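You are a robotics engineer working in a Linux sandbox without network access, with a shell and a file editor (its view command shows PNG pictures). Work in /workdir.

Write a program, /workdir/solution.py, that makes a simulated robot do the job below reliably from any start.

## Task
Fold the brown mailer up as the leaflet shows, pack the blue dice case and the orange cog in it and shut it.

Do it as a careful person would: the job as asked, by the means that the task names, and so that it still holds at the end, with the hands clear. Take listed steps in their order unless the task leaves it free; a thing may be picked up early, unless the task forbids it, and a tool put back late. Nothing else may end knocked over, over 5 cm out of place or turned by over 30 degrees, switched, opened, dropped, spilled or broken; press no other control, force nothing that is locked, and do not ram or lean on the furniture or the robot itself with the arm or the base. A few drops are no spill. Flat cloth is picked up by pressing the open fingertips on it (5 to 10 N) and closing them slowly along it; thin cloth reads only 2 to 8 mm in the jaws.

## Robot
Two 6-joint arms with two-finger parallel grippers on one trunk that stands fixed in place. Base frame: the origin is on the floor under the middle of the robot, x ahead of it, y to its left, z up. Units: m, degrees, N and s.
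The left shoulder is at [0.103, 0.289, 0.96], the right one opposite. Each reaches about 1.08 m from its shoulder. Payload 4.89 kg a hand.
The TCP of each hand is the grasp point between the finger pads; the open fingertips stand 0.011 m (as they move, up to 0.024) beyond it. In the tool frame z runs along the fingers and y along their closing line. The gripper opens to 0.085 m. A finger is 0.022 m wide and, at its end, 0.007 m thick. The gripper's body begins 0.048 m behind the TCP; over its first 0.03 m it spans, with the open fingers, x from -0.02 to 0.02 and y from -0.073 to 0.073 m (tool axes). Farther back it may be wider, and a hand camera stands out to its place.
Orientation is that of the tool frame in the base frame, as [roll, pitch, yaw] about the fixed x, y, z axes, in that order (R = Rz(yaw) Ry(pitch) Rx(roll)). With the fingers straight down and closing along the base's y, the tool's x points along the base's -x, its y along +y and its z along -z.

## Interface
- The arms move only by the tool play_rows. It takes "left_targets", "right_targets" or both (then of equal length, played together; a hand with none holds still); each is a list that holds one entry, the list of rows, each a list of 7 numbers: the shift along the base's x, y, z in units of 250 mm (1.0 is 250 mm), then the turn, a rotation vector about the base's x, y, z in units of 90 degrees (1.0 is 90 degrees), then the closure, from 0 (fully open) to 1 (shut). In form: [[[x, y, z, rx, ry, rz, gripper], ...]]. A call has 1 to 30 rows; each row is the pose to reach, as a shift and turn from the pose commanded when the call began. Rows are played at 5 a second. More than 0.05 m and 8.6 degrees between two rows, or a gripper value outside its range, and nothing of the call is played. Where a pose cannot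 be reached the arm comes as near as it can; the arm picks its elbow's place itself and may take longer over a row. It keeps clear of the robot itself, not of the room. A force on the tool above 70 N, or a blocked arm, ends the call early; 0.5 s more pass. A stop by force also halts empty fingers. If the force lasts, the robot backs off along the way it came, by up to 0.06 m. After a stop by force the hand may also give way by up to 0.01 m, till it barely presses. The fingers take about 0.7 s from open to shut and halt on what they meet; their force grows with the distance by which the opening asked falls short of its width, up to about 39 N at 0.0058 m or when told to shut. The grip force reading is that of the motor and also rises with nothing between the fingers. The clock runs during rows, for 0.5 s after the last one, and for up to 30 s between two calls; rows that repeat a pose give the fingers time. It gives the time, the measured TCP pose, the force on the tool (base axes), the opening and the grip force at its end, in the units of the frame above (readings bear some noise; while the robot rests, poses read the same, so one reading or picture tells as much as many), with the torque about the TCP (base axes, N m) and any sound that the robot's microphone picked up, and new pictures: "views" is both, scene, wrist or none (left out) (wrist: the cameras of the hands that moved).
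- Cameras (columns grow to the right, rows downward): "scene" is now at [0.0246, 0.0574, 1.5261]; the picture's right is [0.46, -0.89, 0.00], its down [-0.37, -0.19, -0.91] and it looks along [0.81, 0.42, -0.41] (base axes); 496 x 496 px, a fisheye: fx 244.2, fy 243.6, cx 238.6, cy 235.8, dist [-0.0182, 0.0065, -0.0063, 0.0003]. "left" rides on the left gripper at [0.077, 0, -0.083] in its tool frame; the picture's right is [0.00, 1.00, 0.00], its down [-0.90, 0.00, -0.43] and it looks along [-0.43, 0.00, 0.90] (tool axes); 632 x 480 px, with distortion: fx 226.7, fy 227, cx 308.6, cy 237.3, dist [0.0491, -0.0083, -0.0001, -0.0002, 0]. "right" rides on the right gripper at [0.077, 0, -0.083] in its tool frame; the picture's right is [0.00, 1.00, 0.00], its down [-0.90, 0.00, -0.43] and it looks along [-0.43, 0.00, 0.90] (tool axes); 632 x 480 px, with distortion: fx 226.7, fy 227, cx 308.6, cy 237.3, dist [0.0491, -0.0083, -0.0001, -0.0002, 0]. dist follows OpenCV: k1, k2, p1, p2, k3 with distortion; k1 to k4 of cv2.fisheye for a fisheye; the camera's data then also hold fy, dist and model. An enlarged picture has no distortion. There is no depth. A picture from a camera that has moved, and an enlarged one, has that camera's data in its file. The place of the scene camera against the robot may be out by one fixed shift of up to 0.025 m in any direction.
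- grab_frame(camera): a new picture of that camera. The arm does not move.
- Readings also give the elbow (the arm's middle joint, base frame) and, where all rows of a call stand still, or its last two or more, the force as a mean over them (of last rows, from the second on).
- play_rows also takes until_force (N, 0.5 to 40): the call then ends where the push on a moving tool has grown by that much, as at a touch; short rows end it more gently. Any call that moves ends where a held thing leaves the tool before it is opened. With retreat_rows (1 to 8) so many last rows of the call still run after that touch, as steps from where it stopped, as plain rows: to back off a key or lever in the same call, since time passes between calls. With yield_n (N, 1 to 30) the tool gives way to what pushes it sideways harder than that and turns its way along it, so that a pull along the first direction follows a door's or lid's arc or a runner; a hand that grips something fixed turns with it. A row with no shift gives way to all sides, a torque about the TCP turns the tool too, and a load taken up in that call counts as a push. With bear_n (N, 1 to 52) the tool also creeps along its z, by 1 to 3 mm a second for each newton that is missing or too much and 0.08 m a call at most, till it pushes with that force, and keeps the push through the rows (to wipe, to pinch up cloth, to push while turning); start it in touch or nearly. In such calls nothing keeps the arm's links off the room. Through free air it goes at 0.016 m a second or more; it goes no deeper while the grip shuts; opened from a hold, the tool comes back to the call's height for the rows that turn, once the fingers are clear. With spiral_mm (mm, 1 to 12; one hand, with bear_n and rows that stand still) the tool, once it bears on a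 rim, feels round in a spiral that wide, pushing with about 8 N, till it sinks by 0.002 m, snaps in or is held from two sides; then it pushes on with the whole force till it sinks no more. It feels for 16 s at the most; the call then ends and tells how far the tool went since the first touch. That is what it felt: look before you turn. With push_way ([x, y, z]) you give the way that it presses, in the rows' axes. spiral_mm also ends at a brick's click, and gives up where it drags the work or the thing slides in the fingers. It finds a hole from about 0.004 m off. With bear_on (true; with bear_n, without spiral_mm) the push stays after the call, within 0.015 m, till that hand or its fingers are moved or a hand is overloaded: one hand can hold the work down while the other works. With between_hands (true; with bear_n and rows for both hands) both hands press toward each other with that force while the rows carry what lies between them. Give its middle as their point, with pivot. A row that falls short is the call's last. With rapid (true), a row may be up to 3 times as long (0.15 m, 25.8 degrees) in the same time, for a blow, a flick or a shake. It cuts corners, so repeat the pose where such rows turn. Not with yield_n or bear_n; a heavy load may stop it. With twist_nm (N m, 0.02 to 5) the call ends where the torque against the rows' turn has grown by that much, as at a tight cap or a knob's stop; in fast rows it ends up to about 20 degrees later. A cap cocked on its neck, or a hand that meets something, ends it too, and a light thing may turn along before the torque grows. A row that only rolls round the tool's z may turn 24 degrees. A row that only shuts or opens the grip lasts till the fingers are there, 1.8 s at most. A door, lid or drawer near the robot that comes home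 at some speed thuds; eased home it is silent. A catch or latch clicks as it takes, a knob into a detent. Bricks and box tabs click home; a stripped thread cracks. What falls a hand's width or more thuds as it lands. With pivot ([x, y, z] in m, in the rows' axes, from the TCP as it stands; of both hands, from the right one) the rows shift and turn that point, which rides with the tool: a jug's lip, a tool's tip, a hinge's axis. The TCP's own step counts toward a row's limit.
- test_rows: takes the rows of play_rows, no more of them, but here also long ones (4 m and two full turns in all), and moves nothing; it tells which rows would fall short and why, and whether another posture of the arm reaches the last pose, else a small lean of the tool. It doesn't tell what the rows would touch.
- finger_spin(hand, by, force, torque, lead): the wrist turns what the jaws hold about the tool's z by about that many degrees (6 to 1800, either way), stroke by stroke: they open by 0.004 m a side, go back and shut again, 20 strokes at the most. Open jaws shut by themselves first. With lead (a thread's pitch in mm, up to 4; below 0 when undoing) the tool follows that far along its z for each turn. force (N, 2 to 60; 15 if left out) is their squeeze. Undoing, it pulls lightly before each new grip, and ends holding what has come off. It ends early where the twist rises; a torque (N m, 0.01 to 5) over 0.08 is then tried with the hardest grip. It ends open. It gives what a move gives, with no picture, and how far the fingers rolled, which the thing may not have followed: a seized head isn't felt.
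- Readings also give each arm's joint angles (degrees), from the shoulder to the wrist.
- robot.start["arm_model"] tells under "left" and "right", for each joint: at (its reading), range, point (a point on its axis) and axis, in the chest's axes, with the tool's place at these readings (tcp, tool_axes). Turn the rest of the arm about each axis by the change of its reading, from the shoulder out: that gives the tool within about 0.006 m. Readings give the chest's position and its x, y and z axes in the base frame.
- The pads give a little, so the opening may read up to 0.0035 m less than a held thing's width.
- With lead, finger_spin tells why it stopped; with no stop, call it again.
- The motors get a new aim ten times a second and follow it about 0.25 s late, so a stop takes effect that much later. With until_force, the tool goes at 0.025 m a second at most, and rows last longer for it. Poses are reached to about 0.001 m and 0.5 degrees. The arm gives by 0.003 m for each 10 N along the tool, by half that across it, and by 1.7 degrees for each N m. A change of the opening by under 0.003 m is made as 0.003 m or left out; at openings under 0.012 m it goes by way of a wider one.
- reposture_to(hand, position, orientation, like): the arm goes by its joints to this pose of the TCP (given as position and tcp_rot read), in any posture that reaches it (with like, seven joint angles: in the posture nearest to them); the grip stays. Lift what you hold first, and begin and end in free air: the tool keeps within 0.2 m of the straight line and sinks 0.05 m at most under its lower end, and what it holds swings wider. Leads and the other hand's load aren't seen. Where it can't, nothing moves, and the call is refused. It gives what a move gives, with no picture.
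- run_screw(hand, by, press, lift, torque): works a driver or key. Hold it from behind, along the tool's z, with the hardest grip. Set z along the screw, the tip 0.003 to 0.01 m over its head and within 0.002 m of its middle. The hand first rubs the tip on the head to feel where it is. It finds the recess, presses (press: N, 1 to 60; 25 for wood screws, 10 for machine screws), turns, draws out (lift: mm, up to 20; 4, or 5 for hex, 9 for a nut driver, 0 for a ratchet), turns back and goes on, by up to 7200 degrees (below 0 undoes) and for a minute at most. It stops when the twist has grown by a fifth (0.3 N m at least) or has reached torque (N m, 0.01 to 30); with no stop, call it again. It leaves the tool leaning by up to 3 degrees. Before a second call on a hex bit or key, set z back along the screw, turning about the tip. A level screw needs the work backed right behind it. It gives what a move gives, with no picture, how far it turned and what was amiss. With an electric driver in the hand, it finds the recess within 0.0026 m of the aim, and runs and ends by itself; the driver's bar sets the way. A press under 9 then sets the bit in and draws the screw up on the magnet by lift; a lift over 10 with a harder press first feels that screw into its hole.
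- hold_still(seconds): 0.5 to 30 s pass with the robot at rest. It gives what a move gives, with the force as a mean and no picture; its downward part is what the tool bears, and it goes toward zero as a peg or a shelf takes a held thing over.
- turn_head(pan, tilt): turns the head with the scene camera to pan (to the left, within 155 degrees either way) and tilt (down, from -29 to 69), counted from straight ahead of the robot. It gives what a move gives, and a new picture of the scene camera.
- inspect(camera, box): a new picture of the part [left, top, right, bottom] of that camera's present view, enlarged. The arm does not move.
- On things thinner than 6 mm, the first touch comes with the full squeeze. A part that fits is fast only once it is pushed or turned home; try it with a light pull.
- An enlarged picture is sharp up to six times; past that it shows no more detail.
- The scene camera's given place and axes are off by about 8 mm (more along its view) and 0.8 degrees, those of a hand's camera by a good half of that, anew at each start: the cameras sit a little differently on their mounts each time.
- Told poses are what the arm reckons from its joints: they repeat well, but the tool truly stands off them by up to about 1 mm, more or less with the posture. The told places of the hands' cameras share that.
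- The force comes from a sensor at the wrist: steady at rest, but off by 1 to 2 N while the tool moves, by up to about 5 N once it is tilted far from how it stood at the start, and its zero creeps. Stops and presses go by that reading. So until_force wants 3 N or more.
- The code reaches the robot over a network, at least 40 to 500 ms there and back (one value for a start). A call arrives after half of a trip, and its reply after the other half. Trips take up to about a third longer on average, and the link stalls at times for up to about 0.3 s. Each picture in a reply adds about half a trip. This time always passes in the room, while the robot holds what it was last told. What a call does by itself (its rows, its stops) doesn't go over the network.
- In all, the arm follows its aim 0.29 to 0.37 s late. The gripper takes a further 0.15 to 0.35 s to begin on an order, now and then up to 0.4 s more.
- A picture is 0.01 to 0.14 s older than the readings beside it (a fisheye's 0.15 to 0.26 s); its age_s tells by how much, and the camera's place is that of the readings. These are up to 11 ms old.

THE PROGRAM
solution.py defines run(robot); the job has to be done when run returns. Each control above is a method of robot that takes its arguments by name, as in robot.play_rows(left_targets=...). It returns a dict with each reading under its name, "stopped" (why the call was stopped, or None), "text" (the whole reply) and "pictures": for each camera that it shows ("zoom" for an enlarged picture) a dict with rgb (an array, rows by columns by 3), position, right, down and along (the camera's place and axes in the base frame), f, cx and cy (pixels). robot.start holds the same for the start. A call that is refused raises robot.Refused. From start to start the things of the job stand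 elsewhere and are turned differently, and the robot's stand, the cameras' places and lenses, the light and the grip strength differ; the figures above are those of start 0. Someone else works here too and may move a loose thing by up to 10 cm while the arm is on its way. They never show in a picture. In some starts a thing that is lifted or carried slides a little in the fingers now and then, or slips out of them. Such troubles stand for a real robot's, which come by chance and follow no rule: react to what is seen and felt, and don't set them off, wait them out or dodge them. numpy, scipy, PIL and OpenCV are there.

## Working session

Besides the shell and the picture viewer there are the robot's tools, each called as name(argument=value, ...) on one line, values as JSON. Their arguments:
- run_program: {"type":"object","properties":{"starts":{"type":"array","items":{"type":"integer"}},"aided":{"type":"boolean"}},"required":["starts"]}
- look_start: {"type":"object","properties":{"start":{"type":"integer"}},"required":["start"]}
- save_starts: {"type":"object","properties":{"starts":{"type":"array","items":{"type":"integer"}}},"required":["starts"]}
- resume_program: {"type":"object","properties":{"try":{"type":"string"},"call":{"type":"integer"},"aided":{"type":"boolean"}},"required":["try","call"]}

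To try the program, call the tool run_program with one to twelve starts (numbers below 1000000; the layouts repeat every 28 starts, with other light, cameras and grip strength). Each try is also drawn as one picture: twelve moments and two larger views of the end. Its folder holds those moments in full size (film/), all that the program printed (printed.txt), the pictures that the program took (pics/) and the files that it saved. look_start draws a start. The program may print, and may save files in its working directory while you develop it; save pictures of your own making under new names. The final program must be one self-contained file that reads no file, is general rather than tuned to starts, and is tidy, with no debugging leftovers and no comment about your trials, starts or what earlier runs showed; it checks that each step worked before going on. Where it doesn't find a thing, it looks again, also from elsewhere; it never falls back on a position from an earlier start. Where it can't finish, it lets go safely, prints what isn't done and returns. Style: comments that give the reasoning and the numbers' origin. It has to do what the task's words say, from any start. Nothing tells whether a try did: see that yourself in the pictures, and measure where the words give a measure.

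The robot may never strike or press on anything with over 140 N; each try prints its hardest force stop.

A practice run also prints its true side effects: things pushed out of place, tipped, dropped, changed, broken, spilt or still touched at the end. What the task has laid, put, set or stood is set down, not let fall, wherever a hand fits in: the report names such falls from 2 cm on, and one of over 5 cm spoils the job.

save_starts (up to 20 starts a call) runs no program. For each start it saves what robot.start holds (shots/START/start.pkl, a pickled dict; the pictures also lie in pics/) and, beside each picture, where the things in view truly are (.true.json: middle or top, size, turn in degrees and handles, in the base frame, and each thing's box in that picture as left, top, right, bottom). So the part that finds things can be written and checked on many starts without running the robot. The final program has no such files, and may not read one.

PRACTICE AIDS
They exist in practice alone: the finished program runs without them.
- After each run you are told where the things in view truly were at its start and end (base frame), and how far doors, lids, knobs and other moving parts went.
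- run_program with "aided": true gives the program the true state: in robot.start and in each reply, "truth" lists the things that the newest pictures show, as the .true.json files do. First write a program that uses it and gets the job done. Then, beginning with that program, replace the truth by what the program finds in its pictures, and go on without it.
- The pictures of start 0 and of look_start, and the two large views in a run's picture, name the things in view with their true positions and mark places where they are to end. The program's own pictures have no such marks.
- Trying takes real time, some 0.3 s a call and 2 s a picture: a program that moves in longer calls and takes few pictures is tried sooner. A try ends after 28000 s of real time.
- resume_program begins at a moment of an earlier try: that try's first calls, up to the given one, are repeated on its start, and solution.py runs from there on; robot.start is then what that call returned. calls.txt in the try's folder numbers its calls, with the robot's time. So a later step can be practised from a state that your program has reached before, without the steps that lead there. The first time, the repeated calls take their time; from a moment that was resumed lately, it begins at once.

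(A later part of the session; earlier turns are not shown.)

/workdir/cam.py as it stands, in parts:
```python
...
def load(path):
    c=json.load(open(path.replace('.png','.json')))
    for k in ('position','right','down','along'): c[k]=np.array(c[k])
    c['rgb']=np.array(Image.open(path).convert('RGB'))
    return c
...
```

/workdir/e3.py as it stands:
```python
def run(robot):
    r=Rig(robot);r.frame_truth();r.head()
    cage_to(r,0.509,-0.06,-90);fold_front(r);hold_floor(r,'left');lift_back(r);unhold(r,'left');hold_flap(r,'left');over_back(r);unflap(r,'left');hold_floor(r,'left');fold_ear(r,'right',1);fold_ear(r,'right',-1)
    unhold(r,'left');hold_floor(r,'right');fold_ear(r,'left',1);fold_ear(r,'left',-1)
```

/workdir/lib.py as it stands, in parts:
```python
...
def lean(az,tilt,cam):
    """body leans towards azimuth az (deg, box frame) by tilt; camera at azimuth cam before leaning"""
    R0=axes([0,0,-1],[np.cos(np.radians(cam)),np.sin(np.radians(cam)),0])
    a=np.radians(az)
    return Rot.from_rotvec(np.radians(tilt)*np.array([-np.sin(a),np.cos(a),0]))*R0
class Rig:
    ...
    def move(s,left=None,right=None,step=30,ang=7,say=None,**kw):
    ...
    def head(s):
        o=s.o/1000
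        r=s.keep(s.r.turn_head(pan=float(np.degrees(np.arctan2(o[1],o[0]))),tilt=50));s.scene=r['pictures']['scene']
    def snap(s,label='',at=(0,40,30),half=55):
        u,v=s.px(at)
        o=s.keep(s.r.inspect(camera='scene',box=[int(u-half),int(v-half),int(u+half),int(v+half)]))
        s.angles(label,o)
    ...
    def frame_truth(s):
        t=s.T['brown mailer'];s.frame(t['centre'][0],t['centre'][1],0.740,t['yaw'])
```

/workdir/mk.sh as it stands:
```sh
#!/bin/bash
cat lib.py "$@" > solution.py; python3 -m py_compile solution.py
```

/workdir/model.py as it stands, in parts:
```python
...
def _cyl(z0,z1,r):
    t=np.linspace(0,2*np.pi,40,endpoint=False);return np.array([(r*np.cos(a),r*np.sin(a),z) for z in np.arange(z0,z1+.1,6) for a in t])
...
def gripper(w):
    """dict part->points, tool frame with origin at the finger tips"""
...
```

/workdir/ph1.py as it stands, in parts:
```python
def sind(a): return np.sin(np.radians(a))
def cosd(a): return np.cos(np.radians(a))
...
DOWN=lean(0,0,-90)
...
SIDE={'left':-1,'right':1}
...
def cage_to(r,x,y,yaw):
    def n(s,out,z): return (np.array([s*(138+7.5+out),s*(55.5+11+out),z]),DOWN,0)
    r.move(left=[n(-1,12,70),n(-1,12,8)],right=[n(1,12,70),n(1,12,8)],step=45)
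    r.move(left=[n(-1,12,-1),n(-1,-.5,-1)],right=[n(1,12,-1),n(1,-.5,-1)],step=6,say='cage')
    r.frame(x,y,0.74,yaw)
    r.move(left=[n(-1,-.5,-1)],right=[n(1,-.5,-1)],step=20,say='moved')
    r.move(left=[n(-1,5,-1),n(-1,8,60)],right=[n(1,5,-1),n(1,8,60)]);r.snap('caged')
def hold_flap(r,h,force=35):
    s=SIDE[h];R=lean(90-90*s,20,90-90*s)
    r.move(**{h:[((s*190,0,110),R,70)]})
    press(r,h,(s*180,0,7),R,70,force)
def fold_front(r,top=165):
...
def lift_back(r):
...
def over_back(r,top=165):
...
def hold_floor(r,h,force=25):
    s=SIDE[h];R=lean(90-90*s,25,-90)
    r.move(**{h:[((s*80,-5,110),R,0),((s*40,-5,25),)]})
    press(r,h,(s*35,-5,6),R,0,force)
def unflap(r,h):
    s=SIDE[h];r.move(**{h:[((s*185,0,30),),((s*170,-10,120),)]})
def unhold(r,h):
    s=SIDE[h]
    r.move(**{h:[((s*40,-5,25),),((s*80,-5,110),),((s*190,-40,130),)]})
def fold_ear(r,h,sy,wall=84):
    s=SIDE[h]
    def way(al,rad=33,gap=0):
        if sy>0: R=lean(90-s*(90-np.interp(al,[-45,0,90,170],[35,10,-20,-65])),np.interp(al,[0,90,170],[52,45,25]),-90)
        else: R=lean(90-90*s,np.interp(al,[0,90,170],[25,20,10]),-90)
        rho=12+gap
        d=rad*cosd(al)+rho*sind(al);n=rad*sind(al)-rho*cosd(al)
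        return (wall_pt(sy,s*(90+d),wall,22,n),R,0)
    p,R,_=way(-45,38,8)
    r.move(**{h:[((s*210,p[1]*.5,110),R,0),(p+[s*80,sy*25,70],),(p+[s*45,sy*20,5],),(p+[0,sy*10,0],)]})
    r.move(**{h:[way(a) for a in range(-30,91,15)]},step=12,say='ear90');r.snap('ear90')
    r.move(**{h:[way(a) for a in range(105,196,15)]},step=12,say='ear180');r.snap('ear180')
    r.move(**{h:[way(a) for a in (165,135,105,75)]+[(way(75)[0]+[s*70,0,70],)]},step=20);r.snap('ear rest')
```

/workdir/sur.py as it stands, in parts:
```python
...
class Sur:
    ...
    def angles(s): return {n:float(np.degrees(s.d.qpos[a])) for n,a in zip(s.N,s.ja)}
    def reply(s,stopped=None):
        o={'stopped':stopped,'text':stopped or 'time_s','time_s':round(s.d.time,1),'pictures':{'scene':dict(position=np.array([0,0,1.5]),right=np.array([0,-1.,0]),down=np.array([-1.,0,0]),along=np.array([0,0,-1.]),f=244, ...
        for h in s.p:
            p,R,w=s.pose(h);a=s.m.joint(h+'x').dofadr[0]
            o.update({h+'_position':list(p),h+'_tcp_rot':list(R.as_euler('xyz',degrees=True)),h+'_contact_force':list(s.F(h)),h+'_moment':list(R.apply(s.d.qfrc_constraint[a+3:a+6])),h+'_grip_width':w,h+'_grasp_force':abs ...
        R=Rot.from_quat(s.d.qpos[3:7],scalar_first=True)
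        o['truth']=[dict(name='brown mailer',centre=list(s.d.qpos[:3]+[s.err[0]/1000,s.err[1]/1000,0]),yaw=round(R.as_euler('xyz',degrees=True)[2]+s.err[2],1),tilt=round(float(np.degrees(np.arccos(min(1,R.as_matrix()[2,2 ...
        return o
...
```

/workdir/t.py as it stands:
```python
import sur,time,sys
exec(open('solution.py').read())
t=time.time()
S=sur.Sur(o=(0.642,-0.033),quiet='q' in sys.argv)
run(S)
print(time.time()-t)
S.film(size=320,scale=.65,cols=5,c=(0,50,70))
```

```bash
cd /workdir && python3 - <<'E'
s=open('ph1.py').read()
a=s.index('def fold_ear')
s=s[:a]+'''def tilt(vx,vy,cam=-90): return lean(np.degrees(np.arctan2(vy,vx)),np.hypot(vx,vy),cam)
def reach_of(R,d,w=0):
    """how far the finger tips stand out from their middle in direction d"""
    l=np.abs(R.inv().apply(d));return 11*l[0]+(7.5+w/2)*l[1]
def fold_ear(r,h,sy,wall=84,first=-40):
    s=SIDE[h]
    def way(al,rad=34,gap=0,up=0):
        out=np.array([s*sind(al),sy*cosd(al),0]);along=np.array([s*cosd(al),-sy*sind(al),0])
        k=np.interp(al,[-40,0,30,90,170],[0,35,42,20,0]) if sy>0 else 0
        b=np.interp(al,[-40,0,30,90,170],[35,30,20,20,22])
        R=tilt(s*k+b*out[0],b*out[1])
        p=np.array([s*90,sy*(54+12*cosd(wall)),0])+rad*along+out*(1.5+gap+reach_of(R,out))
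        p[2]=6+up+reach_of(R,[0,0,1])
        return (p,R,0)
    p,R,_=way(first,34,8)
    r.move(**{h:[((s*215,p[1]*.5,110),DOWN,0),(p+[s*85,sy*30,70],R),(p+[s*20,sy*25,25],),(p,)]},step=45)
    r.move(**{h:[way(a) for a in np.linspace(first,90,11)]},step=12,say='ear90');r.snap('ear90')
    r.move(**{h:[way(a) for a in np.linspace(100,171,6)]},step=12,say='ear180');r.snap('ear180')
    r.move(**{h:[way(a) for a in (150,120,90,70)]+[(way(70)[0]+[s*60,0,50],)]},step=20);r.snap('ear rest')
def roll_side(r,h):
    s=SIDE[h];D=DOWN;m=np.array([s,1,1])
    def tool(X,z,w,R=D):
        """inner finger's tip middle at X, z"""
        return (np.array([X+w/2+3.75,0,z])*m,R,w)
    def edge(a,pre,over):
        L=130.5-pre;return tool(93+L*cosd(a)+1.5*sind(a)+3.75,1.5+L*sind(a)-1.5*cosd(a)-over,0)
    def top(f,l=48):
        wt=min(90,.55*f);hx,hz=93-6.7*sind(wt),64.7+6.7*cosd(wt)
        X,z=hx-l*sind(f)+1.5*cosd(f),hz+l*cosd(f)+1.5*sind(f)
        X+=np.interp(f,[80,100],[3.75,-3.75])
        gap=np.interp(f,[90,130,170],[12,3,0])
        return tool(X,z,np.interp(f,[0,60],[0,1])*(94.5+gap-X-3.75))
    r.move(**{h:[(np.array([240,0,60])*m,D,0),(np.array([240,0,6])*m,)]},step=45)
    r.move(**{h:[edge(0,-10,1),edge(0,2.5,1)]},step=4,say='S push')
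    r.move(**{h:[edge(a,2.5,1) for a in(3,6,10,15,20,26,32)]},step=10,say='S32');r.snap('S32')
    r.move(**{h:[edge(a,3,np.interp(a,[56,86],[1,10])) for a in range(38,99,6)]},step=16,say='S98');r.snap('S98')
    for fs in((20,30,45,60),(75,90),(105,120),(135,150),(160,170),(175,180)):
        r.move(**{h:[top(f) for f in fs]},step=10,say=f'T{fs[-1]}');r.snap('T',at=(s*70,0,40),half=35)
    p=top(180)[0]
    r.move(**{h:[(p,D,6),(p,),(p,)]},say='pinch');r.snap('pinch',at=(s*70,0,40),half=35)
    r.move(**{h:[(p,D,30),(p,),(p,),(p+[0,0,90],)]});r.snap('free',at=(s*70,0,40),half=35)
'''
open('ph1.py','w').write(s)
s=open('e3.py').read()+"    roll_side(r,'left')\n";open('e3.py','w').write(s)
E
./mk.sh ph1.py e3.py; python3 t.py | cut -c1-190 | sed -n '62,200p' | grep -v '^      ~ $' | sed 's/np.float64//'
```

```text
hold t=77.4 | l tip [-36.7, -4.9, 6.0] F [-4.8, -0.2, 26.9] w -0.4
      ~ floor/l.pad+:29
      ~ L/r.cam:0 LLW/l.base:1 RBE/ROW:2 RBE/r.fin+:3 RBE/r.pad+:4 RBE/r.pad-:2 RLW/r.cpl+:15 floor/l.pad+:29
ear90 t=84.2 | r tip [99.2, 21.2, 11.4] F [5.5, -0.1, 1.2] w -0.1
  # ear90 BW=81 FW=83 LBE=-38 LFE=-36 L=8 RBE=88 RFE=-36 RLW=63 [([0.0, -2.0, 1.0], (-90.5), 0.0)]
      ~ RBE/r.fin+:3 RBE/r.pad+:5 RLW/r.base:2 RLW/r.cpl+:6 RLW/r.palm:3 floor/l.pad+:29
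ear180 t=86.7 | r tip [59.5, 36.2, 11.1] F [3.2, -3.6, 1.2] w -0.1
  # ear180 BW=79 FW=83 LBE=-38 LFE=-36 L=2 RBE=171 RFE=-36 RLW=121 [([-0.0, -2.0, 2.0], (-90.4), 0.1)]
      ~ RBE/r.pad+:2 RLW/r.base:4 RLW/r.cpl+:2 RLW/r.drv+:2 RLW/r.palm:2 floor/l.pad+:29
  # ear rest BW=83 FW=83 LBE=-38 LFE=-36 L=9 RBE=92 RFE=-36 RLW=66 [([-0.0, -2.0, 1.0], (-90.4), 0.0)]
      ~ floor/l.pad+:28
      ~ RFE/ROW:14 RFE/floor:5 RFE/r.fin+:8 RFE/r.fol+:15 RFE/r.pad+:6 RFE/r.pad-:2 floor/l.pad+:29
ear90 t=96.8 | r tip [103.7, -24.0, 12.9] F [13.8, -6.9, 11.1] w -0.6
  # ear90 BW=83 FW=93 LBE=-38 LFE=-36 L=9 RBE=92 RFE=84 RLW=66 [([-2.0, 1.0, 1.0], (-88.3), 0.0)]
      ~ RFE/ROW:5 RFE/floor:18 RFE/r.fin+:19 RFE/r.fol+:14 RFE/r.pad+:4 RLW/r.base:4 RLW/r.palm:6 floor/l.pad+:29
ear180 t=98.5 | r tip [59.8, -36.9, 11.1] F [4.5, 1.0, 1.7] w -0.1
  # ear180 BW=79 FW=75 LBE=-36 LFE=-37 L=3 RBE=92 RFE=171 RLW=139 [([-2.0, 2.0, 2.0], (-88.6), 0.1)]
      ~ RFE/r.fin+:1 RFE/r.fol+:20 RFE/r.pad+:2 RLW/r.base:3 RLW/r.palm:2 floor/l.pad+:29
  # ear rest BW=83 FW=83 LBE=-38 LFE=-36 L=9 RBE=92 RFE=92 RLW=73 [([-2.0, 2.0, 1.0], (-88.6), 0.0)]
      ~ floor/l.pad+:13
      ~ RFE/floor:4 RFE/r.fin-:3 RFE/r.fol-:9 RLW/r.palm:3 RLW/r.spr+:17 RLW/r.spr-:17 TF/r.palm:7
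      ~ RFE/floor:17 RFE/r.fin-:7 RFE/r.fol-:43 RLW/r.palm:4
      ~ RFE/floor:14 RFE/r.fin-:6 RFE/r.fol-:40 RLW/r.palm:4
hold t=108.0 | r tip [37.3, -4.9, 28.8] F [5.1, 0.5, 25.0] w -0.3
      ~ LBE/l.fin-:50 LBE/l.pad-:20 LLW/l.fol-:16 LLW/l.spr-:4 RBE/RLW:0 RFE/floor:19 RFE/r.fin-:7 RFE/r.fol-:30 RLW/r.palm:3 TF/l.cam:9 floor/r.pad-:5
      ~ LBE/l.pad+:2 LBE/l.pad-:19 LLW/l.cpl-:1 LLW/l.fol-:10 LLW/l.palm:0 LOW/l.pad-:3 RBE/RLW:3 RLW/r.base:1 RLW/r.drv-:1 RLW/r.palm:3 floor/r.pad-:8 l.fin+/table:16 l.pad+/table:16
ear90 t=115.2 | l tip [-98.0, 21.7, 4.8] F [-6.5, 1.2, 9.4] w -0.1
  # ear90 BW=72 FW=83 LBE=-36 LFE=-36 LLW=8 LOW=-1 L=40 RBE=82 RFE=92 RLW=71 ROW=3 TF=-3 [([31.0, -39.0, 22.0], (-88.4), 17.1)]
      ~ LBE/l.pad-:16 LLW/l.cpl-:1 LOW/l.pad-:7 RBE/RLW:0 RLW/r.base:1 TF/r.base:0 floor/r.pad-:2 l.pad+/table:18
ear180 t=117.7 | l tip [-59.0, 35.0, 5.8] F [-6.1, -6.6, 12.7] w -0.4
  # ear180 BW=73 FW=83 LBE=-35 LFE=-36 LIW=1 LLW=8 LOW=-7 LWT=1 L=38 RBE=87 RFE=92 RLW=75 ROW=2 TF=-4 [([72.0, -27.0, 16.0], (-88.0), 12.2)]
      ~ LBE/l.pad-:11 LOW/l.pad-:5 RBE/RLW:0 TF/r.base:0 floor/r.pad-:1 l.pad+/table:17
  # ear rest BW=73 FW=83 LBE=-40 LFE=-36 LLW=8 L=39 RBE=87 RFE=92 RLW=75 ROW=1 TF=-4 [([72.0, -28.0, 17.0], (-83.3), 11.4)]
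      ~ RBE/RLW:0 TF/r.base:0 floor/r.pad-:0
      ~ FW/r.spr-:1 LIW/l.pad+:0 LIW/l.pad-:1 floor/r.pad-:1 l.pad+/table:22
ear90 t=127.8 | l tip [-99.1, -22.5, 2.6] F [-5.8, -3.3, 9.6] w 0.1
  # ear90 BW=77 FW=78 LBE=-35 LFE=-36 LLW=8 L=44 RBE=86 RFE=92 RLW=76 TF=-3 [([73.0, 32.0, 8.0], (-92.3), 4.9)]
      ~ FW/r.spr-:1 LIW/l.pad-:1 LOW/l.fin-:1 LWT/l.pad-:1 RBE/RLW:0 TF/r.base:0 l.pad+/table:21
ear180 t=129.5 | l tip [-57.6, -35.1, 4.4] F [-2.3, 5.7, 9.4] w 0.1
  # ear180 BW=76 FW=80 LBE=-38 LFE=-36 LLW=8 L=43 RBE=86 RFE=92 RLW=76 ROW=1 TF=-4 [([106.0, 34.0, 5.0], (-91.0), 2.1)]
      ~ FW/r.spr-:1 LIW/l.pad-:1 TF/r.base:0 l.pad+/table:20
  # ear rest BW=75 FW=79 LBE=-37 LFE=-37 LLW=8 L=43 RBE=86 RFE=92 RLW=76 ROW=1 TF=-4 [([105.0, 35.0, 3.0], (-91.8), 1.1)]
      ~ l.pad+/table:6 l.pad-/table:4
      ~ l.pad+/table:19 l.pad-/table:28
S push t=135.4 | l tip [-234.1, 0.0, 0.0] F [-18.8, 0.2, 27.8] w -1.2
      ~ l.pad-/table:23
S32 t=138.1 | l tip [-208.0, 0.0, 57.4] F [0.0, 0.0, 0.0] w -0.0
  # S32 BW=75 FW=79 LBE=-37 LFE=-36 LLW=8 L=43 RBE=86 RFE=92 RLW=76 ROW=1 TF=-4 [([105.0, 35.0, 3.0], (-91.8), 1.0)]
S98 t=140.8 | l tip [-82.4, 0.0, 108.3] F [0.0, 0.0, 0.0] w -0.0
  # S98 BW=75 FW=79 LBE=-38 LFE=-36 LLW=8 L=43 RBE=86 RFE=92 RLW=76 ROW=1 TF=-4 [([105.0, 35.0, 3.0], (-91.7), 1.0)]
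T60 t=142.3 | l tip [-79.5, 0.0, 86.0] F [0.0, 0.0, 0.0] w 50.5
  # T BW=75 FW=79 LBE=-38 LFE=-36 LLW=8 L=43 RBE=86 RFE=92 RLW=76 ROW=1 TF=-4 [([105.0, 35.0, 3.0], (-91.7), 1.0)]
T90 t=143.6 | l tip [-73.3, 0.0, 60.9] F [0.0, 0.0, 0.0] w 62.8
  # T BW=75 FW=79 LBE=-38 LFE=-36 LLW=8 L=43 RBE=86 RFE=92 RLW=76 ROW=1 TF=-4 [([105.0, 35.0, 3.0], (-91.7), 1.0)]
T120 t=144.9 | l tip [-70.4, 0.0, 35.1] F [0.0, 0.0, 0.0] w 55.2
  # T BW=75 FW=79 LBE=-38 LFE=-36 LLW=8 L=43 RBE=86 RFE=92 RLW=76 ROW=1 TF=-4 [([105.0, 35.0, 3.0], (-91.7), 1.0)]
T150 t=146.0 | l tip [-76.7, 0.0, 15.1] F [0.0, 0.0, 0.0] w 34.9
  # T BW=75 FW=80 LBE=-38 LFE=-36 LLW=8 L=43 RBE=86 RFE=92 RLW=76 ROW=1 TF=-4 [([105.0, 35.0, 3.0], (-91.7), 0.9)]
T170 t=146.9 | l tip [-83.7, 0.0, 8.0] F [0.0, 0.0, 0.0] w 18.0
  # T BW=75 FW=80 LBE=-38 LFE=-36 LLW=8 L=43 RBE=86 RFE=92 RLW=76 ROW=1 TF=-4 [([105.0, 35.0, 3.0], (-91.7), 0.9)]
T180 t=147.8 | l tip [-87.8, 0.0, 7.1] F [0.0, 0.0, 0.0] w 9.7
  # T BW=75 FW=80 LBE=-38 LFE=-36 LLW=8 L=43 RBE=86 RFE=92 RLW=76 ROW=1 TF=-4 [([105.0, 35.0, 3.0], (-91.7), 0.9)]
pinch t=148.9 | l tip [-87.8, 0.0, 7.1] F [0.0, 0.0, 0.0] w 6.0
  # pinch BW=75 FW=80 LBE=-38 LFE=-36 LLW=8 L=43 RBE=86 RFE=92 RLW=76 ROW=1 TF=-4 [([105.0, 35.0, 3.0], (-91.7), 0.9)]
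  # free BW=75 FW=80 LBE=-38 LFE=-36 LLW=8 L=42 RBE=86 RFE=92 RLW=76 ROW=1 TF=-4 [([105.0, 35.0, 3.0], (-91.7), 0.9)]
32.09591627120972
```

```bash
cd /workdir && cat > opt.py <<'E'
"""offline: clearance of the hand against the card, for choosing tool attitudes"""
import numpy as np, model as M
from scipy.spatial import ConvexHull, cKDTree
exec(open('/workdir/lib.py').read());exec(open('/workdir/ph1.py').read())
HP={}
for n,(par,piv,ax,poly) in M.P.items(): HP[n]=ConvexHull(np.array(poly,float)).equations.astype(np.float32)
_G={}
def hand(w):
    w=round(w)
    if w not in _G:
        G=M.gripper(w);pts=[];nm=[]
        for k,v in G.items():
            keep=set(ConvexHull(v,qhull_options='QJ').vertices.tolist()) if k[:3] in('pad','cam') else set()
            keep=[i for i in keep][:0]
            _,i=np.unique(np.floor(v/(5 if k[:3]=='pad' else 9)),axis=0,return_inverse=True);i=i.ravel()
            c=v.mean(0);d=np.linalg.norm((v-c)/(np.ptp(v,axis=0)+1e-6),axis=1)
            o=np.lexsort((-d,i));first=np.r_[True,i[o][1:]!=i[o][:-1]];u=v[o[first]]
            pts.append(u);nm+=[k]*len(u)
        _G[w]=(np.concatenate(pts).astype(np.float32),np.array(nm))
    return _G[w]
def panel_d(T,n,P):
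    q=(P-T[n][1].astype(np.float32))@T[n][0].astype(np.float32)
    a=(q[...,:2]@HP[n][:,:2].T+HP[n][:,2]).max(-1);b=np.abs(q[...,2]-1.5)-1.5
    return np.hypot(np.maximum(a,0),np.maximum(b,0))+np.minimum(np.maximum(a,b),0)
def score(T,tip,R,w,soft=(),other=None,names=None,why=False,flat=('table',),free=25):
    """least clearance; parts in soft may be touched by the tip (scaled by distance from the tip)"""
    H,nm=hand(w);P=(H@R.as_matrix().T+tip).astype(np.float32);t=-H[:,2];best=(99,None,None)
    for n in list(names or M.P)+['table']:
        d=P[:,2] if n=='table' else panel_d(T,n,P)
        if n in soft: d=np.where(t<12,99,d*np.maximum(1,45/np.maximum(t,1)))
        elif n in flat: d=np.where(t<free,99,d)
        i=d.argmin()
        if d[i]<best[0]: best=(float(d[i]),n,nm[i])
    if other is not None:
        d=other.query(P,distance_upper_bound=60)[0]-15;i=d.argmin()
        if d[i]<best[0]: best=(float(d[i]),'other',nm[i])
    return best if why else best[0]
def tree(tip,R,w):
    H=np.r_[hand(w)[0],M._cyl(-300,-200,55)];return cKDTree(H@R.as_matrix().T+tip)
def search(f,x0,sig,it=60,pop=24,seed=0):
    rng=np.random.default_rng(seed);x=np.array(x0,float);sig=np.ones_like(x)*sig;best=(f(x),x.copy())
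    for i in range(it):
        X=x+rng.normal(size=(pop,len(x)))*sig;v=np.array([f(a) for a in X]);o=np.argsort(-v)[:pop//4]
        if v[o[0]]>best[0]: best=(v[o[0]],X[o[0]].copy())
        sig=.8*sig+.2*np.sqrt(((X[o]-x)**2).mean(0));x=X[o].mean(0)
    return best
E
cat > o1.py <<'E'
from opt import *
import sys
sy=int(sys.argv[1]);wall=80
hold=tree(np.array([-20,-10,7.]),tilt(-25,-5,180),0)
ear='R'+('BE' if sy>0 else 'FE');K=[-30,30,100,168];AL=list(range(-30,169,22))
names=['floor','FW','BW','L','TF','RFE','RBE','RLW','ROW','RIW']
TT={al:M.fk({'FW':wall,'BW':wall,'L':10,'RFE':-25,'RBE':-25 if sy>0 else 90,ear:al}) for al in AL}
def pose(x,al):
    v=[np.interp(al,K,c) for c in x.reshape(-1,3).T];R=tilt(*v)
    out=np.array([sind(al),sy*cosd(al),0]);along=np.array([cosd(al),-sy*sind(al),0])
    p=np.array([90,sy*(54+12*cosd(wall)),0])+33*along+out*(1.5+reach_of(R,out));p[2]=6+reach_of(R,[0,0,1])
    return p,R
def f(x,why=False):
    S=[score(TT[al],*pose(x,al),0,soft=(ear,),other=hold,names=names,why=why,flat=('table','floor','ROW','RIW','FW' if sy<0 else 'BW')) for al in AL]
    if why: return S
    S=np.minimum(S,16);k=x.reshape(-1,3)
    return S.min()+.3*S.mean()-.012*np.abs(np.diff(k,axis=0)).sum()-.5*np.maximum(np.hypot(k[:,0],k[:,1])-60,0).sum()-.3*np.maximum(np.abs(k[:,2]+90)-140,0).sum()
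inits=([[10,45,-90,55,20,-90,45,-10,-90,20,-30,-90],[10,50,-110,55,25,-150,45,-10,-170,20,-30,-180],[10,45,-10,55,20,-10,35,-10,-10,15,-30,-40]] if sy>0 else
 [[0,-25,-90,15,-25,-60,20,0,-10,20,20,10],[0,-25,-220,15,-20,-210,20,0,-170,0,20,-100],[0,-25,-90,25,-25,-90,35,0,-90,10,20,-90]])
for x0 in inits:
    v,x=search(f,x0,10,it=30,pop=20);print(round(v,1),np.round(x).reshape(-1,3).tolist());print('  ',[(round(a),b,str(c)) for a,b,c in f(x,True)],flush=True)
E
export OMP_NUM_THREADS=1; time (python3 o1.py 1 > /tmp/a.txt & python3 o1.py -1 > /tmp/b.txt; wait); cat /tmp/a.txt /tmp/b.txt
```

```text
15.8 [[17.0, 57.0, -84.0], [54.0, 17.0, -96.0], [35.0, -16.0, -58.0], [18.0, -19.0, -111.0]]
   [(17, 'RBE', 'pad-'), (17, 'RBE', 'pad-'), (16, 'RBE', 'pad+'), (14, 'table', 'fin-'), (16, 'RBE', 'cpl+'), (15, 'RBE', 'cpl+'), (19, 'RBE', 'cpl+'), (20, 'RBE', 'cpl+'), (16, 'RFE', 'cam'), (14, 'RBE', 'spr+')]
16.7 [[10.0, 60.0, -104.0], [58.0, 13.0, -137.0], [47.0, -21.0, -151.0], [39.0, -25.0, -135.0]]
   [(17, 'table', 'spr+'), (16, 'RBE', 'pad-'), (15, 'RBE', 'pad-'), (15, 'RIW', 'fin-'), (17, 'RIW', 'fin-'), (17, 'ROW', 'fin-'), (16, 'ROW', 'fin-'), (16, 'ROW', 'fin-'), (17, 'ROW', 'fin-'), (17, 'RBE', 'fin+')]
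16.1 [[16.0, 50.0, -10.0], [39.0, 33.0, -3.0], [35.0, -13.0, -43.0], [6.0, -20.0, -87.0]]
   [(16, 'table', 'fin-'), (18, 'RBE', 'fin+'), (17, 'RBE', 'fin+'), (19, 'RBE', 'spr+'), (16, 'RBE', 'spr+'), (16, 'RBE', 'spr+'), (19, 'RBE', 'spr+'), (17, 'RBE', 'spr+'), (15, 'RBE', 'spr+'), (14, 'FW', 'cam')]
11.9 [[1.0, -45.0, -64.0], [30.0, -29.0, -30.0], [45.0, -23.0, 51.0], [26.0, 17.0, 49.0]]
   [(17, 'RFE', 'pad-'), (15, 'RFE', 'spr-'), (14, 'RFE', 'spr-'), (17, 'RFE', 'spr-'), (19, 'RFE', 'spr-'), (18, 'ROW', 'fin+'), (15, 'ROW', 'fin+'), (14, 'RFE', 'spr-'), (11, 'RBE', 'fin-'), (11, 'FW', 'cpl+')]
17.5 [[11.0, -50.0, -195.0], [27.0, -38.0, -188.0], [42.0, -24.0, -152.0], [44.0, 17.0, -79.0]]
   [(17, 'RFE', 'fin+'), (18, 'RFE', 'fin+'), (18, 'RFE', 'spr+'), (18, 'RFE', 'spr+'), (19, 'RFE', 'spr+'), (19, 'RFE', 'spr+'), (18, 'ROW', 'fin-'), (17, 'RFE', 'spr+'), (16, 'RBE', 'spr+'), (15, 'FW', 'spr+')]
17.9 [[2.0, -46.0, -79.0], [32.0, -35.0, -88.0], [48.0, -11.0, -76.0], [44.0, 17.0, -83.0]]
   [(17, 'RFE', 'pad-'), (18, 'RFE', 'pad-'), (16, 'RFE', 'spr+'), (19, 'RFE', 'cpl+'), (18, 'RFE', 'cpl+'), (18, 'RFE', 'fin+'), (16, 'ROW', 'fin-'), (16, 'RFE', 'fin+'), (15, 'RBE', 'spr-'), (15, 'FW', 'spr-')]
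real	0m27.197s
user	0m53.496s
sys	0m0.122s
```

```bash
cd /workdir && cat > o2.py <<'E'
from opt import *
import sys
wall=80
hold=tree(np.array([-20,-10,7.]),tilt(-25,-5,180),0)
K=[-30,30,100,168];AL=list(range(-30,169,18))
names=['floor','FW','BW','L','TF','RFE','RBE','RLW','ROW','RIW']
E_={1:'RBE',-1:'RFE'}
TT={(sy,al):M.fk({'FW':wall,'BW':wall,'L':12,'RFE':-25,'RBE':-25 if sy>0 else 90,E_[sy]:al}) for al in AL for sy in(1,-1)}
def pose(x,al,sy):
    v=[np.interp(al,K,c) for c in x.reshape(-1,2).T];R=tilt(v[0],v[1]*sy)
    out=np.array([sind(al),sy*cosd(al),0]);along=np.array([cosd(al),-sy*sind(al),0])
    p=np.array([90,sy*(54+12*cosd(wall)),0])+33*along+out*(1.5+reach_of(R,out));p[2]=6+reach_of(R,[0,0,1])
    return p,R
def f(x,why=False):
    S=[score(TT[sy,al],*pose(x,al,sy),0,soft=(E_[sy],),other=hold,names=names,why=why,flat=('table','floor','ROW','RIW','FW' if sy<0 else 'BW')) for sy in(1,-1) for al in AL]
    if why: return S
    S=np.minimum(S,16);k=x.reshape(-1,2)
    return S.min()+.3*S.mean()-.012*np.abs(np.diff(k,axis=0)).sum()-.5*np.maximum(np.hypot(k[:,0],k[:,1])-55,0).sum()
v,x=search(f,[10,52,52,22,42,-14,35,-20],6,it=25,pop=20);print(round(v,1),np.round(x).reshape(-1,2).tolist());print('  ',[(round(a),b,str(c)) for a,b,c in f(x,True)],flush=True)
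E
cat > o3.py <<'E'
from opt import *
A={'FW':84,'BW':84,'L':12}
T1=M.fk(dict(A,LFE=95,LBE=95));T2=M.fk(dict(A,LFE=90,LBE=90,LOW=90,LWT=90,LIW=90,FW=90,BW=90))
others=[tree(np.array(p),R,w) for p,R,w in(((73,0,70),DOWN,62),((70,0,45),DOWN,55),((58,36,12),tilt(35,-22),0),((58,-36,12),tilt(35,22),0))]
def g(x,why=False):
    R=tilt(*x[2:]);p=np.array([x[0],x[1],3+reach_of(R,[0,0,1])])
    S=[score(T,p,R,0,other=o,why=why,flat=('table','floor'),free=40) for T in(T1,T2) for o in others]
    return S if why else min(S)-.05*abs(x[0])-.02*np.hypot(x[2],x[3])
for x0 in([-20,-10,-25,-5,180],[-20,-10,-25,-5,-90],[-20,-10,-25,-5,-135],[-20,-10,-25,-5,-45]):
    v,x=search(g,x0,8,it=25,pop=20);print(round(v,1),np.round(x).tolist(),min(g(x,True)))
E
export OMP_NUM_THREADS=1; time (python3 o2.py > /tmp/a.txt & python3 o3.py > /tmp/b.txt; wait); cat /tmp/a.txt /tmp/b.txt
```

```text
14.1 [[14.0, 47.0], [53.0, 10.0], [51.0, -2.0], [32.0, -14.0]]
   [(14, 'RBE', 'pad-'), (12, 'RBE', 'pad-'), (12, 'RBE', 'pad+'), (13, 'RLW', 'cpl+'), (12, 'RIW', 'fin-'), (12, 'RIW', 'fin-'), (13, 'RIW', 'fin-'), (13, 'ROW', 'fin-'), (17, 'ROW', 'fin-'), (19, 'RBE', 'cpl+'), (17, 'RBE', 'spr+'), (12, 'BW', 'spr-'), (13, 'table', 'cam'), (12, 'RFE', 'pad-'), (12, 'RFE', 'pad+'), (14, 'RFE', 'pad+'), (12, 'RIW', 'fin-'), (12, 'RIW', 'fin-'), (13, 'RIW', 'fin-'), (13, 'ROW', 'fin-'), (17, 'ROW', 'fin-'), (12, 'RBE', 'spr+'), (14, 'RBE', 'spr-'), (12, 'FW', 'spr-')]
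1.9 [-3.0, -3.0, -24.0, -11.0, 225.0] (2.6257061118448064, 'other', np.str_('base'))
-1.6 [-1.0, -56.0, -2.0, -6.0, -108.0] (-1.3866806030273438, 'FW', np.str_('fin-'))
2.8 [0.0, -6.0, -27.0, -5.0, -142.0] (3.3532257080078125, 'FW', np.str_('cpl-'))
-1.4 [-4.0, -10.0, -26.0, -7.0, -23.0] (-0.6416969299316406, 'FW', np.str_('cpl+'))
real	0m37.368s
user	0m54.556s
sys	0m0.091s
```

```bash
cd /workdir && cat > o3.py <<'E'
from opt import *
A={'FW':84,'BW':84,'L':12}
T1=M.fk(dict(A,LFE=95,LBE=95));T2=M.fk(dict(A,LFE=90,LBE=90,LOW=90,LWT=90,LIW=90,FW=90,BW=90))
others=[tree(np.array(p),R,w) for p,R,w in(((73,0,70),DOWN,62),((70,0,45),DOWN,55),((73,0,70),tilt(12,0),62),((58,36,12),tilt(32,-14),0),((58,-36,12),tilt(32,14),0))]
for x in([-30,0,-15,-12,180],[-30,5,-20,-12,180],[-25,5,-25,-12,180],[-20,5,-30,-12,180],[-25,5,-25,-8,225],[-25,0,-25,-5,215],[-25,0,-15,0,-90],[-35,0,-5,0,-90]):
    R=tilt(*x[2:]);p=np.array([x[0],x[1],3+reach_of(R,[0,0,1])])
    H=hand(0)[0]@R.as_matrix().T+p
    print(x,[(round(a),b,str(c)) for a,b,c in[score(T,p,R,0,why=True,flat=('table','floor'),free=40) for T in(T1,T2)]],[round(o.query(H)[0].min()) for o in others])
E
python3 o3.py
```

```text
[-30, 0, -15, -12, 180] [(1, 'FW', 'cpl-'), (0, 'FW', 'cpl-')] [34, 29, 46, 73, 72]
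[-30, 5, -20, -12, 180] [(-1, 'FW', 'cpl-'), (-1, 'L', 'cpl+')] [44, 39, 56, 72, 74]
[-25, 5, -25, -12, 180] [(-1, 'FW', 'cpl-'), (-1, 'L', 'cpl+')] [50, 44, 62, 68, 69]
[-20, 5, -30, -12, 180] [(-1, 'FW', 'cpl-'), (-1, 'L', 'cpl+')] [55, 48, 63, 63, 65]
[-25, 5, -25, -8, 225] [(-1, 'LBE', 'cpl+'), (-1, 'LIW', 'cpl+')] [33, 29, 49, 67, 68]
[-25, 0, -25, -5, 215] [(-1, 'LBE', 'cpl+'), (-1, 'LWT', 'cpl+')] [38, 34, 53, 69, 68]
[-25, 0, -15, 0, -90] [(4, 'LFE', 'cpl+'), (-1, 'L', 'base')] [7, 0, 23, 40, 40]
[-35, 0, -5, 0, -90] [(4, 'TF', 'base'), (-1, 'L', 'base')] [11, 2, 20, 33, 33]
```

```bash
cd /workdir && python3 - <<'E'
s=open('ph1.py').read()
s=s.replace('''        k=np.interp(al,[-40,0,30,90,170],[0,35,42,20,0]) if sy>0 else 0
        b=np.interp(al,[-40,0,30,90,170],[35,30,20,20,22])
        R=tilt(s*k+b*out[0],b*out[1])
''','''        K=[-30,30,100,168]
        R=tilt(s*np.interp(al,K,[14,53,48,32]),sy*np.interp(al,K,[47,14,-5,-15]))
''')
s=s.replace("def fold_ear(",'''def hold_wall(r,h,force=18):
    s=SIDE[h];R=lean(90-90*s,15,90-90*s)
    r.move(**{h:[((s*75,-59,125),R,40),((s*50,-59,33),)]},step=45)
    r.move(**{h:[(None,None,0)]*3+[((s*50,-55,33),)]})
    r.move(**{h:[(None,)]*5},bear_n=force,push_way=[0,0,-1],bear_on=True,say='holdw')
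def unwall(r,h):
    s=SIDE[h]
    r.move(**{h:[((s*50,-55,33),None,0),(None,None,35),(None,),(None,),((s*75,-59,125),),((s*190,-50,130),)]})
def fold_ear(''')
s=s.replace("return (np.array([X+w/2+3.75,0,z])*m,R,w)","return (np.array([X+w/2+3.75,-10,z])*m,R,w)").replace("[240,0,60]","[240,-10,60]").replace("[240,0,6]","[240,-10,6]")
open('ph1.py','w').write(s)
E
cat > e3.py <<'E'
def run(robot):
    r=Rig(robot);r.frame_truth();r.head()
    cage_to(r,0.509,-0.06,-90);fold_front(r);hold_floor(r,'left');lift_back(r);unhold(r,'left');hold_flap(r,'left');over_back(r);unflap(r,'left')
    r.frame_truth();hold_wall(r,'left');fold_ear(r,'right',1);fold_ear(r,'right',-1)
    hold_wall(r,'right');unwall(r,'left');fold_ear(r,'left',1);fold_ear(r,'left',-1)
    roll_side(r,'left')
E
sed -i 's/def reply(s,stopped=None):/def reply(s,stopped=None):/' sur.py
./mk.sh ph1.py e3.py; python3 t.py | cut -c1-190 | sed -n '59,200p' | grep -v '^      ~ $' | sed 's/np.float64//'
```

```text
      ~ FW/l.pad+:19 FW/l.pad-:20
      ~ FW/l.pad+:23 FW/l.pad-:19
holdw t=75.6 | l tip [-49.7, -55.0, 18.6] F [0.1, -0.0, 17.7] w 2.9
      ~ FW/l.pad+:19 FW/l.pad-:21
      ~ FW/l.pad+:21 FW/l.pad-:22 RBE/ROW:7 RBE/r.pad+:7 RBE/r.pad-:2 RLW/r.cpl+:10 ROW/r.fin-:4
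ear90 t=82.2 | r tip [99.6, 21.9, 12.4] F [8.4, 1.7, 0.3] w -0.1
  # ear90 BW=92 FW=90 LBE=-38 LFE=-36 LOW=1 L=7 RBE=80 RFE=-36 RLW=26 ROW=-2 [([-4.0, -1.0, 3.0], (-90.0), 1.0)]
      ~ FW/l.pad+:28 FW/l.pad-:27 RBE/r.pad+:4 RLW/r.cpl+:7 ROW/r.fin-:3
ear180 t=83.9 | r tip [59.6, 36.6, 12.9] F [3.2, -0.1, 1.5] w -0.0
  # ear180 BW=79 FW=91 LBE=-39 LFE=-36 LOW=1 L=10 RBE=151 RFE=-36 RLW=113 [([-6.0, 3.0, 3.0], (-87.5), 0.7)]
      ~ FW/l.pad+:26 FW/l.pad-:23 RBE/r.pad+:4 RLW/r.cpl+:3
  # ear rest BW=83 FW=89 LBE=-38 LFE=-36 LOW=1 L=9 RBE=81 RFE=-36 RLW=59 [([-2.0, -1.0, 3.0], (-90.9), 0.8)]
      ~ FW/l.pad+:20 FW/l.pad-:19 right unreachable
      ~ FW/l.pad+:31 FW/l.pad-:28 RFE/r.pad+:4 RFE/r.pad-:2 ROW/r.fin-:5
ear90 t=94.2 | r tip [97.4, -21.3, 12.1] F [1.7, -1.3, 0.7] w -0.1
  # ear90 BW=83 FW=88 LBE=-38 LFE=-36 L=9 RBE=81 RFE=80 RLW=59 [([-7.0, -1.0, 4.0], (-90.7), 2.1)]
      ~ FW/l.pad+:20 FW/l.pad-:20 RFE/r.fin+:1 RFE/r.pad+:5 RLW/r.base:2 RLW/r.palm:1
ear180 t=95.9 | r tip [59.0, -36.8, 13.0] F [1.7, 2.1, 0.9] w -0.0
  # ear180 BW=79 FW=88 LBE=-39 LFE=-36 L=8 RBE=81 RFE=164 RLW=68 [([-8.0, -2.0, 4.0], (-91.3), 1.6)]
      ~ FW/l.pad+:19 FW/l.pad-:20 RFE/r.pad+:4 ROW/r.fin-:4
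  # ear rest BW=83 FW=87 LBE=-38 LFE=-36 LOW=1 L=9 RBE=81 RFE=88 RLW=59 [([-8.0, -1.0, 5.0], (-90.9), 2.6)]
      ~ FW/l.pad+:26 FW/l.pad-:19 RFE/r.spr-:5 floor/l.pad+:11
      ~ FW/l.pad+:19 FW/l.pad-:21 FW/r.pad+:20 FW/r.pad-:21 RFE/r.spr-:3
      ~ FW/l.pad+:19 FW/l.pad-:19 FW/r.pad+:20 FW/r.pad-:19
holdw t=105.1 | r tip [50.3, -55.1, 25.4] F [0.9, -0.3, 17.8] w 2.9
      ~ FW/l.pad+:20 FW/l.pad-:19 FW/r.pad+:20 FW/r.pad-:20 RFE/r.spr-:4
      ~ FW/r.pad+:21 FW/r.pad-:19 RFE/r.spr-:12 l.pad+/table:2
      ~ FW/r.pad+:26 FW/r.pad-:19 LBE/l.pad+:4 LBE/l.pad-:7 LLW/l.cpl-:13 LOW/l.fin+:18 RBE/ROW:4 RFE/r.spr-:11 l.pad+/table:9
ear90 t=117.0 | l tip [-101.7, 23.1, 9.3] F [-13.2, 4.4, 10.1] w -0.6
  # ear90 BW=88 FW=90 LBE=90 LFE=-36 LLW=45 L=6 RBE=81 RFE=88 RLW=59 [([-5.0, -6.0, 2.0], (-89.3), 0.1)]
      ~ FW/r.pad+:27 FW/r.pad-:29 LBE/l.pad-:7 LLW/l.cpl-:6 LOW/l.fin+:16 LOW/l.pad+:12 floor/l.pad+:23
ear180 t=118.7 | l tip [-61.5, 36.3, 9.6] F [-8.5, -3.5, 9.6] w -0.2
  # ear180 BW=82 FW=91 LBE=154 LFE=-36 LLW=120 L=10 RBE=81 RFE=88 RLW=59 [([2.0, 3.0, 2.0], (-95.0), 0.1)]
      ~ FW/r.pad+:27 FW/r.pad-:25 LBE/l.pad-:3 LLW/l.cpl-:3 LOW/l.fin+:15 floor/l.pad+:15
  # ear rest BW=83 FW=90 LBE=82 LFE=-36 LLW=63 L=9 RBE=81 RFE=88 RLW=59 [([-5.0, -1.0, 2.0], (-90.9), 0.2)]
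      ~ FW/r.pad+:19 FW/r.pad-:19
      ~ FW/r.pad+:41 FW/r.pad-:51 FW/r.spr+:15 FW/r.spr-:26 LFE/l.pad+:4 LFE/l.pad-:7 LOW/l.fin+:12 LOW/l.pad+:10 l.fin+/table:6
ear90 t=129.0 | l tip [-102.3, -24.3, 8.9] F [-14.3, -6.8, 9.1] w -0.1
  # ear90 BW=83 FW=92 LBE=82 LFE=25 LLW=63 LOW=2 L=9 RBE=81 RFE=88 RLW=59 [([17.0, 11.0, 4.0], (-103.1), 1.7)]
      ~ FW/r.pad+:37 FW/r.pad-:53 FW/r.spr+:17 FW/r.spr-:26 LFE/l.fin-:51 LFE/l.pad-:10 LOW/l.fin+:10 LOW/l.pad+:10
ear180 t=130.7 | l tip [-73.7, -37.6, 9.0] F [-39.3, 0.9, 7.9] w -2.2
  # ear180 BW=83 FW=91 LBE=82 LFE=88 LLW=63 LOW=2 L=9 RBE=81 RFE=88 RLW=59 [([31.0, 3.0, 4.0], (-97.4), 1.7)]
      ~ FW/r.pad+:36 FW/r.pad-:43 FW/r.spr+:8 FW/r.spr-:15 LFE/l.fin-:27 LFE/l.pad-:4 LOW/l.fin+:16 LOW/l.pad+:22
  # ear rest BW=83 FW=88 LBE=82 LFE=44 LLW=63 L=9 RBE=81 RFE=88 RLW=59 [([12.0, -1.0, 4.0], (-90.9), 2.2)]
      ~ FW/r.pad+:19 FW/r.pad-:19 l.pad+/table:2
      ~ FW/r.pad+:19 FW/r.pad-:19 l.pad+/table:15 l.pad-/table:32
S push t=137.4 | l tip [-233.8, -10.0, 0.0] F [-13.3, -0.0, 20.4] w -0.9
      ~ FW/r.pad+:19 FW/r.pad-:20 l.pad-/table:26
S32 t=140.1 | l tip [-209.9, -10.0, 60.2] F [0.0, 0.0, 0.0] w -0.0
  # S32 BW=83 FW=87 LBE=82 LFE=44 LLW=63 L=9 RBE=81 RFE=88 RLW=59 ROW=1 [([12.0, -1.0, 5.0], (-90.9), 2.9)]
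      ~ FW/r.pad+:19 FW/r.pad-:20
S98 t=142.8 | l tip [-84.3, -10.0, 111.1] F [0.0, 0.0, 0.0] w -0.0
  # S98 BW=83 FW=87 LBE=82 LFE=44 LLW=63 L=9 RBE=81 RFE=88 RLW=59 ROW=1 [([12.0, -1.0, 6.0], (-90.9), 3.4)]
      ~ FW/r.pad+:19 FW/r.pad-:19
T60 t=144.3 | l tip [-81.3, -10.0, 88.8] F [0.0, 0.0, 0.0] w 50.5
  # T BW=83 FW=87 LBE=82 LFE=44 LLW=63 L=9 RBE=81 RFE=88 RLW=59 ROW=1 [([12.0, -1.0, 7.0], (-90.9), 3.4)]
      ~ FW/r.pad+:19 FW/r.pad-:19
T90 t=145.6 | l tip [-75.1, -10.0, 63.7] F [0.0, 0.0, 0.0] w 62.8
  # T BW=83 FW=86 LBE=82 LFE=44 LLW=63 L=9 RBE=81 RFE=88 RLW=59 ROW=1 [([13.0, -1.0, 7.0], (-90.9), 3.8)]
      ~ FW/r.pad+:19 FW/r.pad-:19 LFE/l.pad+:2
T120 t=146.9 | l tip [-72.2, -10.0, 37.9] F [0.0, 0.0, 0.0] w 55.2
  # T BW=83 FW=86 LBE=82 LFE=44 LLW=63 L=9 RBE=81 RFE=88 RLW=59 [([13.0, -1.0, 6.0], (-90.9), 4.0)]
      ~ FW/r.pad+:19 FW/r.pad-:19 LFE/l.spr+:1 LLW/l.base:6
T150 t=148.0 | l tip [-78.7, -10.3, 20.6] F [-0.2, -1.6, 6.7] w 34.9
  # T BW=76 FW=86 LBE=82 LFE=42 LLW=57 L=23 RBE=81 RFE=88 RLW=59 [([13.0, -1.0, 6.0], (-90.9), 4.3)]
      ~ FW/r.pad+:19 FW/r.pad-:19 LFE/l.spr+:1 LLW/l.base:6
T170 t=148.9 | l tip [-85.4, -10.0, 10.8] F [0.3, 0.2, -0.1] w 18.0
  # T BW=79 FW=86 LBE=82 LFE=37 LLW=62 L=8 RBE=81 RFE=88 RLW=59 [([13.0, -1.0, 6.0], (-90.9), 4.3)]
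      ~ FW/r.pad+:19 FW/r.pad-:19 LFE/l.spr+:0
T180 t=149.8 | l tip [-89.6, -10.0, 9.9] F [0.2, 0.1, -0.0] w 9.7
  # T BW=79 FW=85 LBE=82 LFE=37 LLW=63 L=8 RBE=81 RFE=88 RLW=59 [([13.0, -1.0, 6.0], (-90.9), 4.5)]
      ~ FW/r.pad+:19 FW/r.pad-:19
pinch t=150.9 | l tip [-89.6, -10.0, 9.9] F [0.2, 0.1, 0.0] w 6.0
  # pinch BW=79 FW=85 LBE=82 LFE=38 LLW=63 L=8 RBE=81 RFE=88 RLW=59 [([13.0, -1.0, 6.0], (-90.9), 4.6)]
      ~ FW/r.pad+:20 FW/r.pad-:19 LFE/l.pad+:2 LFE/l.spr+:2
  # free BW=83 FW=85 LBE=82 LFE=44 LLW=63 L=9 RBE=81 RFE=88 RLW=59 [([13.0, -1.0, 6.0], (-90.9), 4.8)]
31.86477828025818
```

```bash
cd /workdir && ls runs/012_start13/film; python3 - <<'E'
import pickle
S=pickle.load(open('shots/0/start.pkl','rb'))
for k,v in S['arm_model']['right'].items(): print(k,v)
print(S['text'][:1500])
E
```

```text
00_0s.png
01_0s.png
02_1s.png
03_1s.png
04_1s.png
05_1s.png
06_9s.png
07_9s.png
08_9s.png
09_9s.png
10_11s.png
11_11s.png
at [-42.34, -18.01, 0.0, 111.58, 93.62, 90.01, -42.35]
range [[-170.0, 170.0], [-95.0, 112.0], [0.0, 0.0], [2.0, 164.0], [-66.0, 273.0], [-170.0, 170.0], [-175.0, 175.0]]
point [[0.06, -0.42, 0.0], [0.1529, -0.318, 0.0], [0.1529, -0.318, 0.0], [-0.0324, -0.3263, 0.4042], [0.2568, -0.5898, 0.3798], [0.3423, -0.4959, 0.3798], [0.4163, -0.5634, 0.2798]]
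axis [[0.0, 0.0, 1.0], [0.6735, 0.7392, 0.0], [0.0, 0.0, 0.0], [0.6735, 0.7392, 0.0], [-0.6735, -0.7392, 0.0], [-0.7392, 0.6735, -0.0009], [0.0005, -0.0007, -1.0]]
slides [False, False, False, False, False, False, False]
tcp [0.4164, -0.5635, 0.1378]
tool_axes [[-1.0, -0.0002, -0.0005], [-0.0002, 1.0, -0.0007], [0.0005, -0.0007, -1.0]]
time_s: 0.0
left_position: [0.6047, 0.4563, 1.0735]
left_tcp_rot: [-180.0, 0.1, 179.9]
left_contact_force: [0.0, 0.0, 0.0]
left_moment: [0.0, 0.0, 0.0]
left_grip_width: 0.0851
left_grasp_force: 0.1
left_joint angles: [-18.0, 5.8, 0.0, 94.1, 100.0, 90.0, -18.1]
left_elbow: [0.103, 0.4271, 1.3831]
right_position: [0.4164, -0.5634, 1.0978]
right_tcp_rot: [-180.0, 0.0, -180.0]
right_contact_force: [0.0, 0.0, 0.0]
right_moment: [0.0, 0.0, 0.0]
right_grip_width: 0.0851
right_grasp_force: 0.2
right_joint angles: [-42.3, -18.0, 0.0, 111.6, 93.6, 90.0, -42.3]
right_elbow: [-0.0319, -0.3261, 1.364]
chest position: [-0.0001, -0.0001, 0.96]
chest axes: [[1.0, 0.0, 0.0], [0.0, 1.0, 0.0], [0.0, 0.0, 1.0]]
head pan, tilt: [27.4, 24.3]
```

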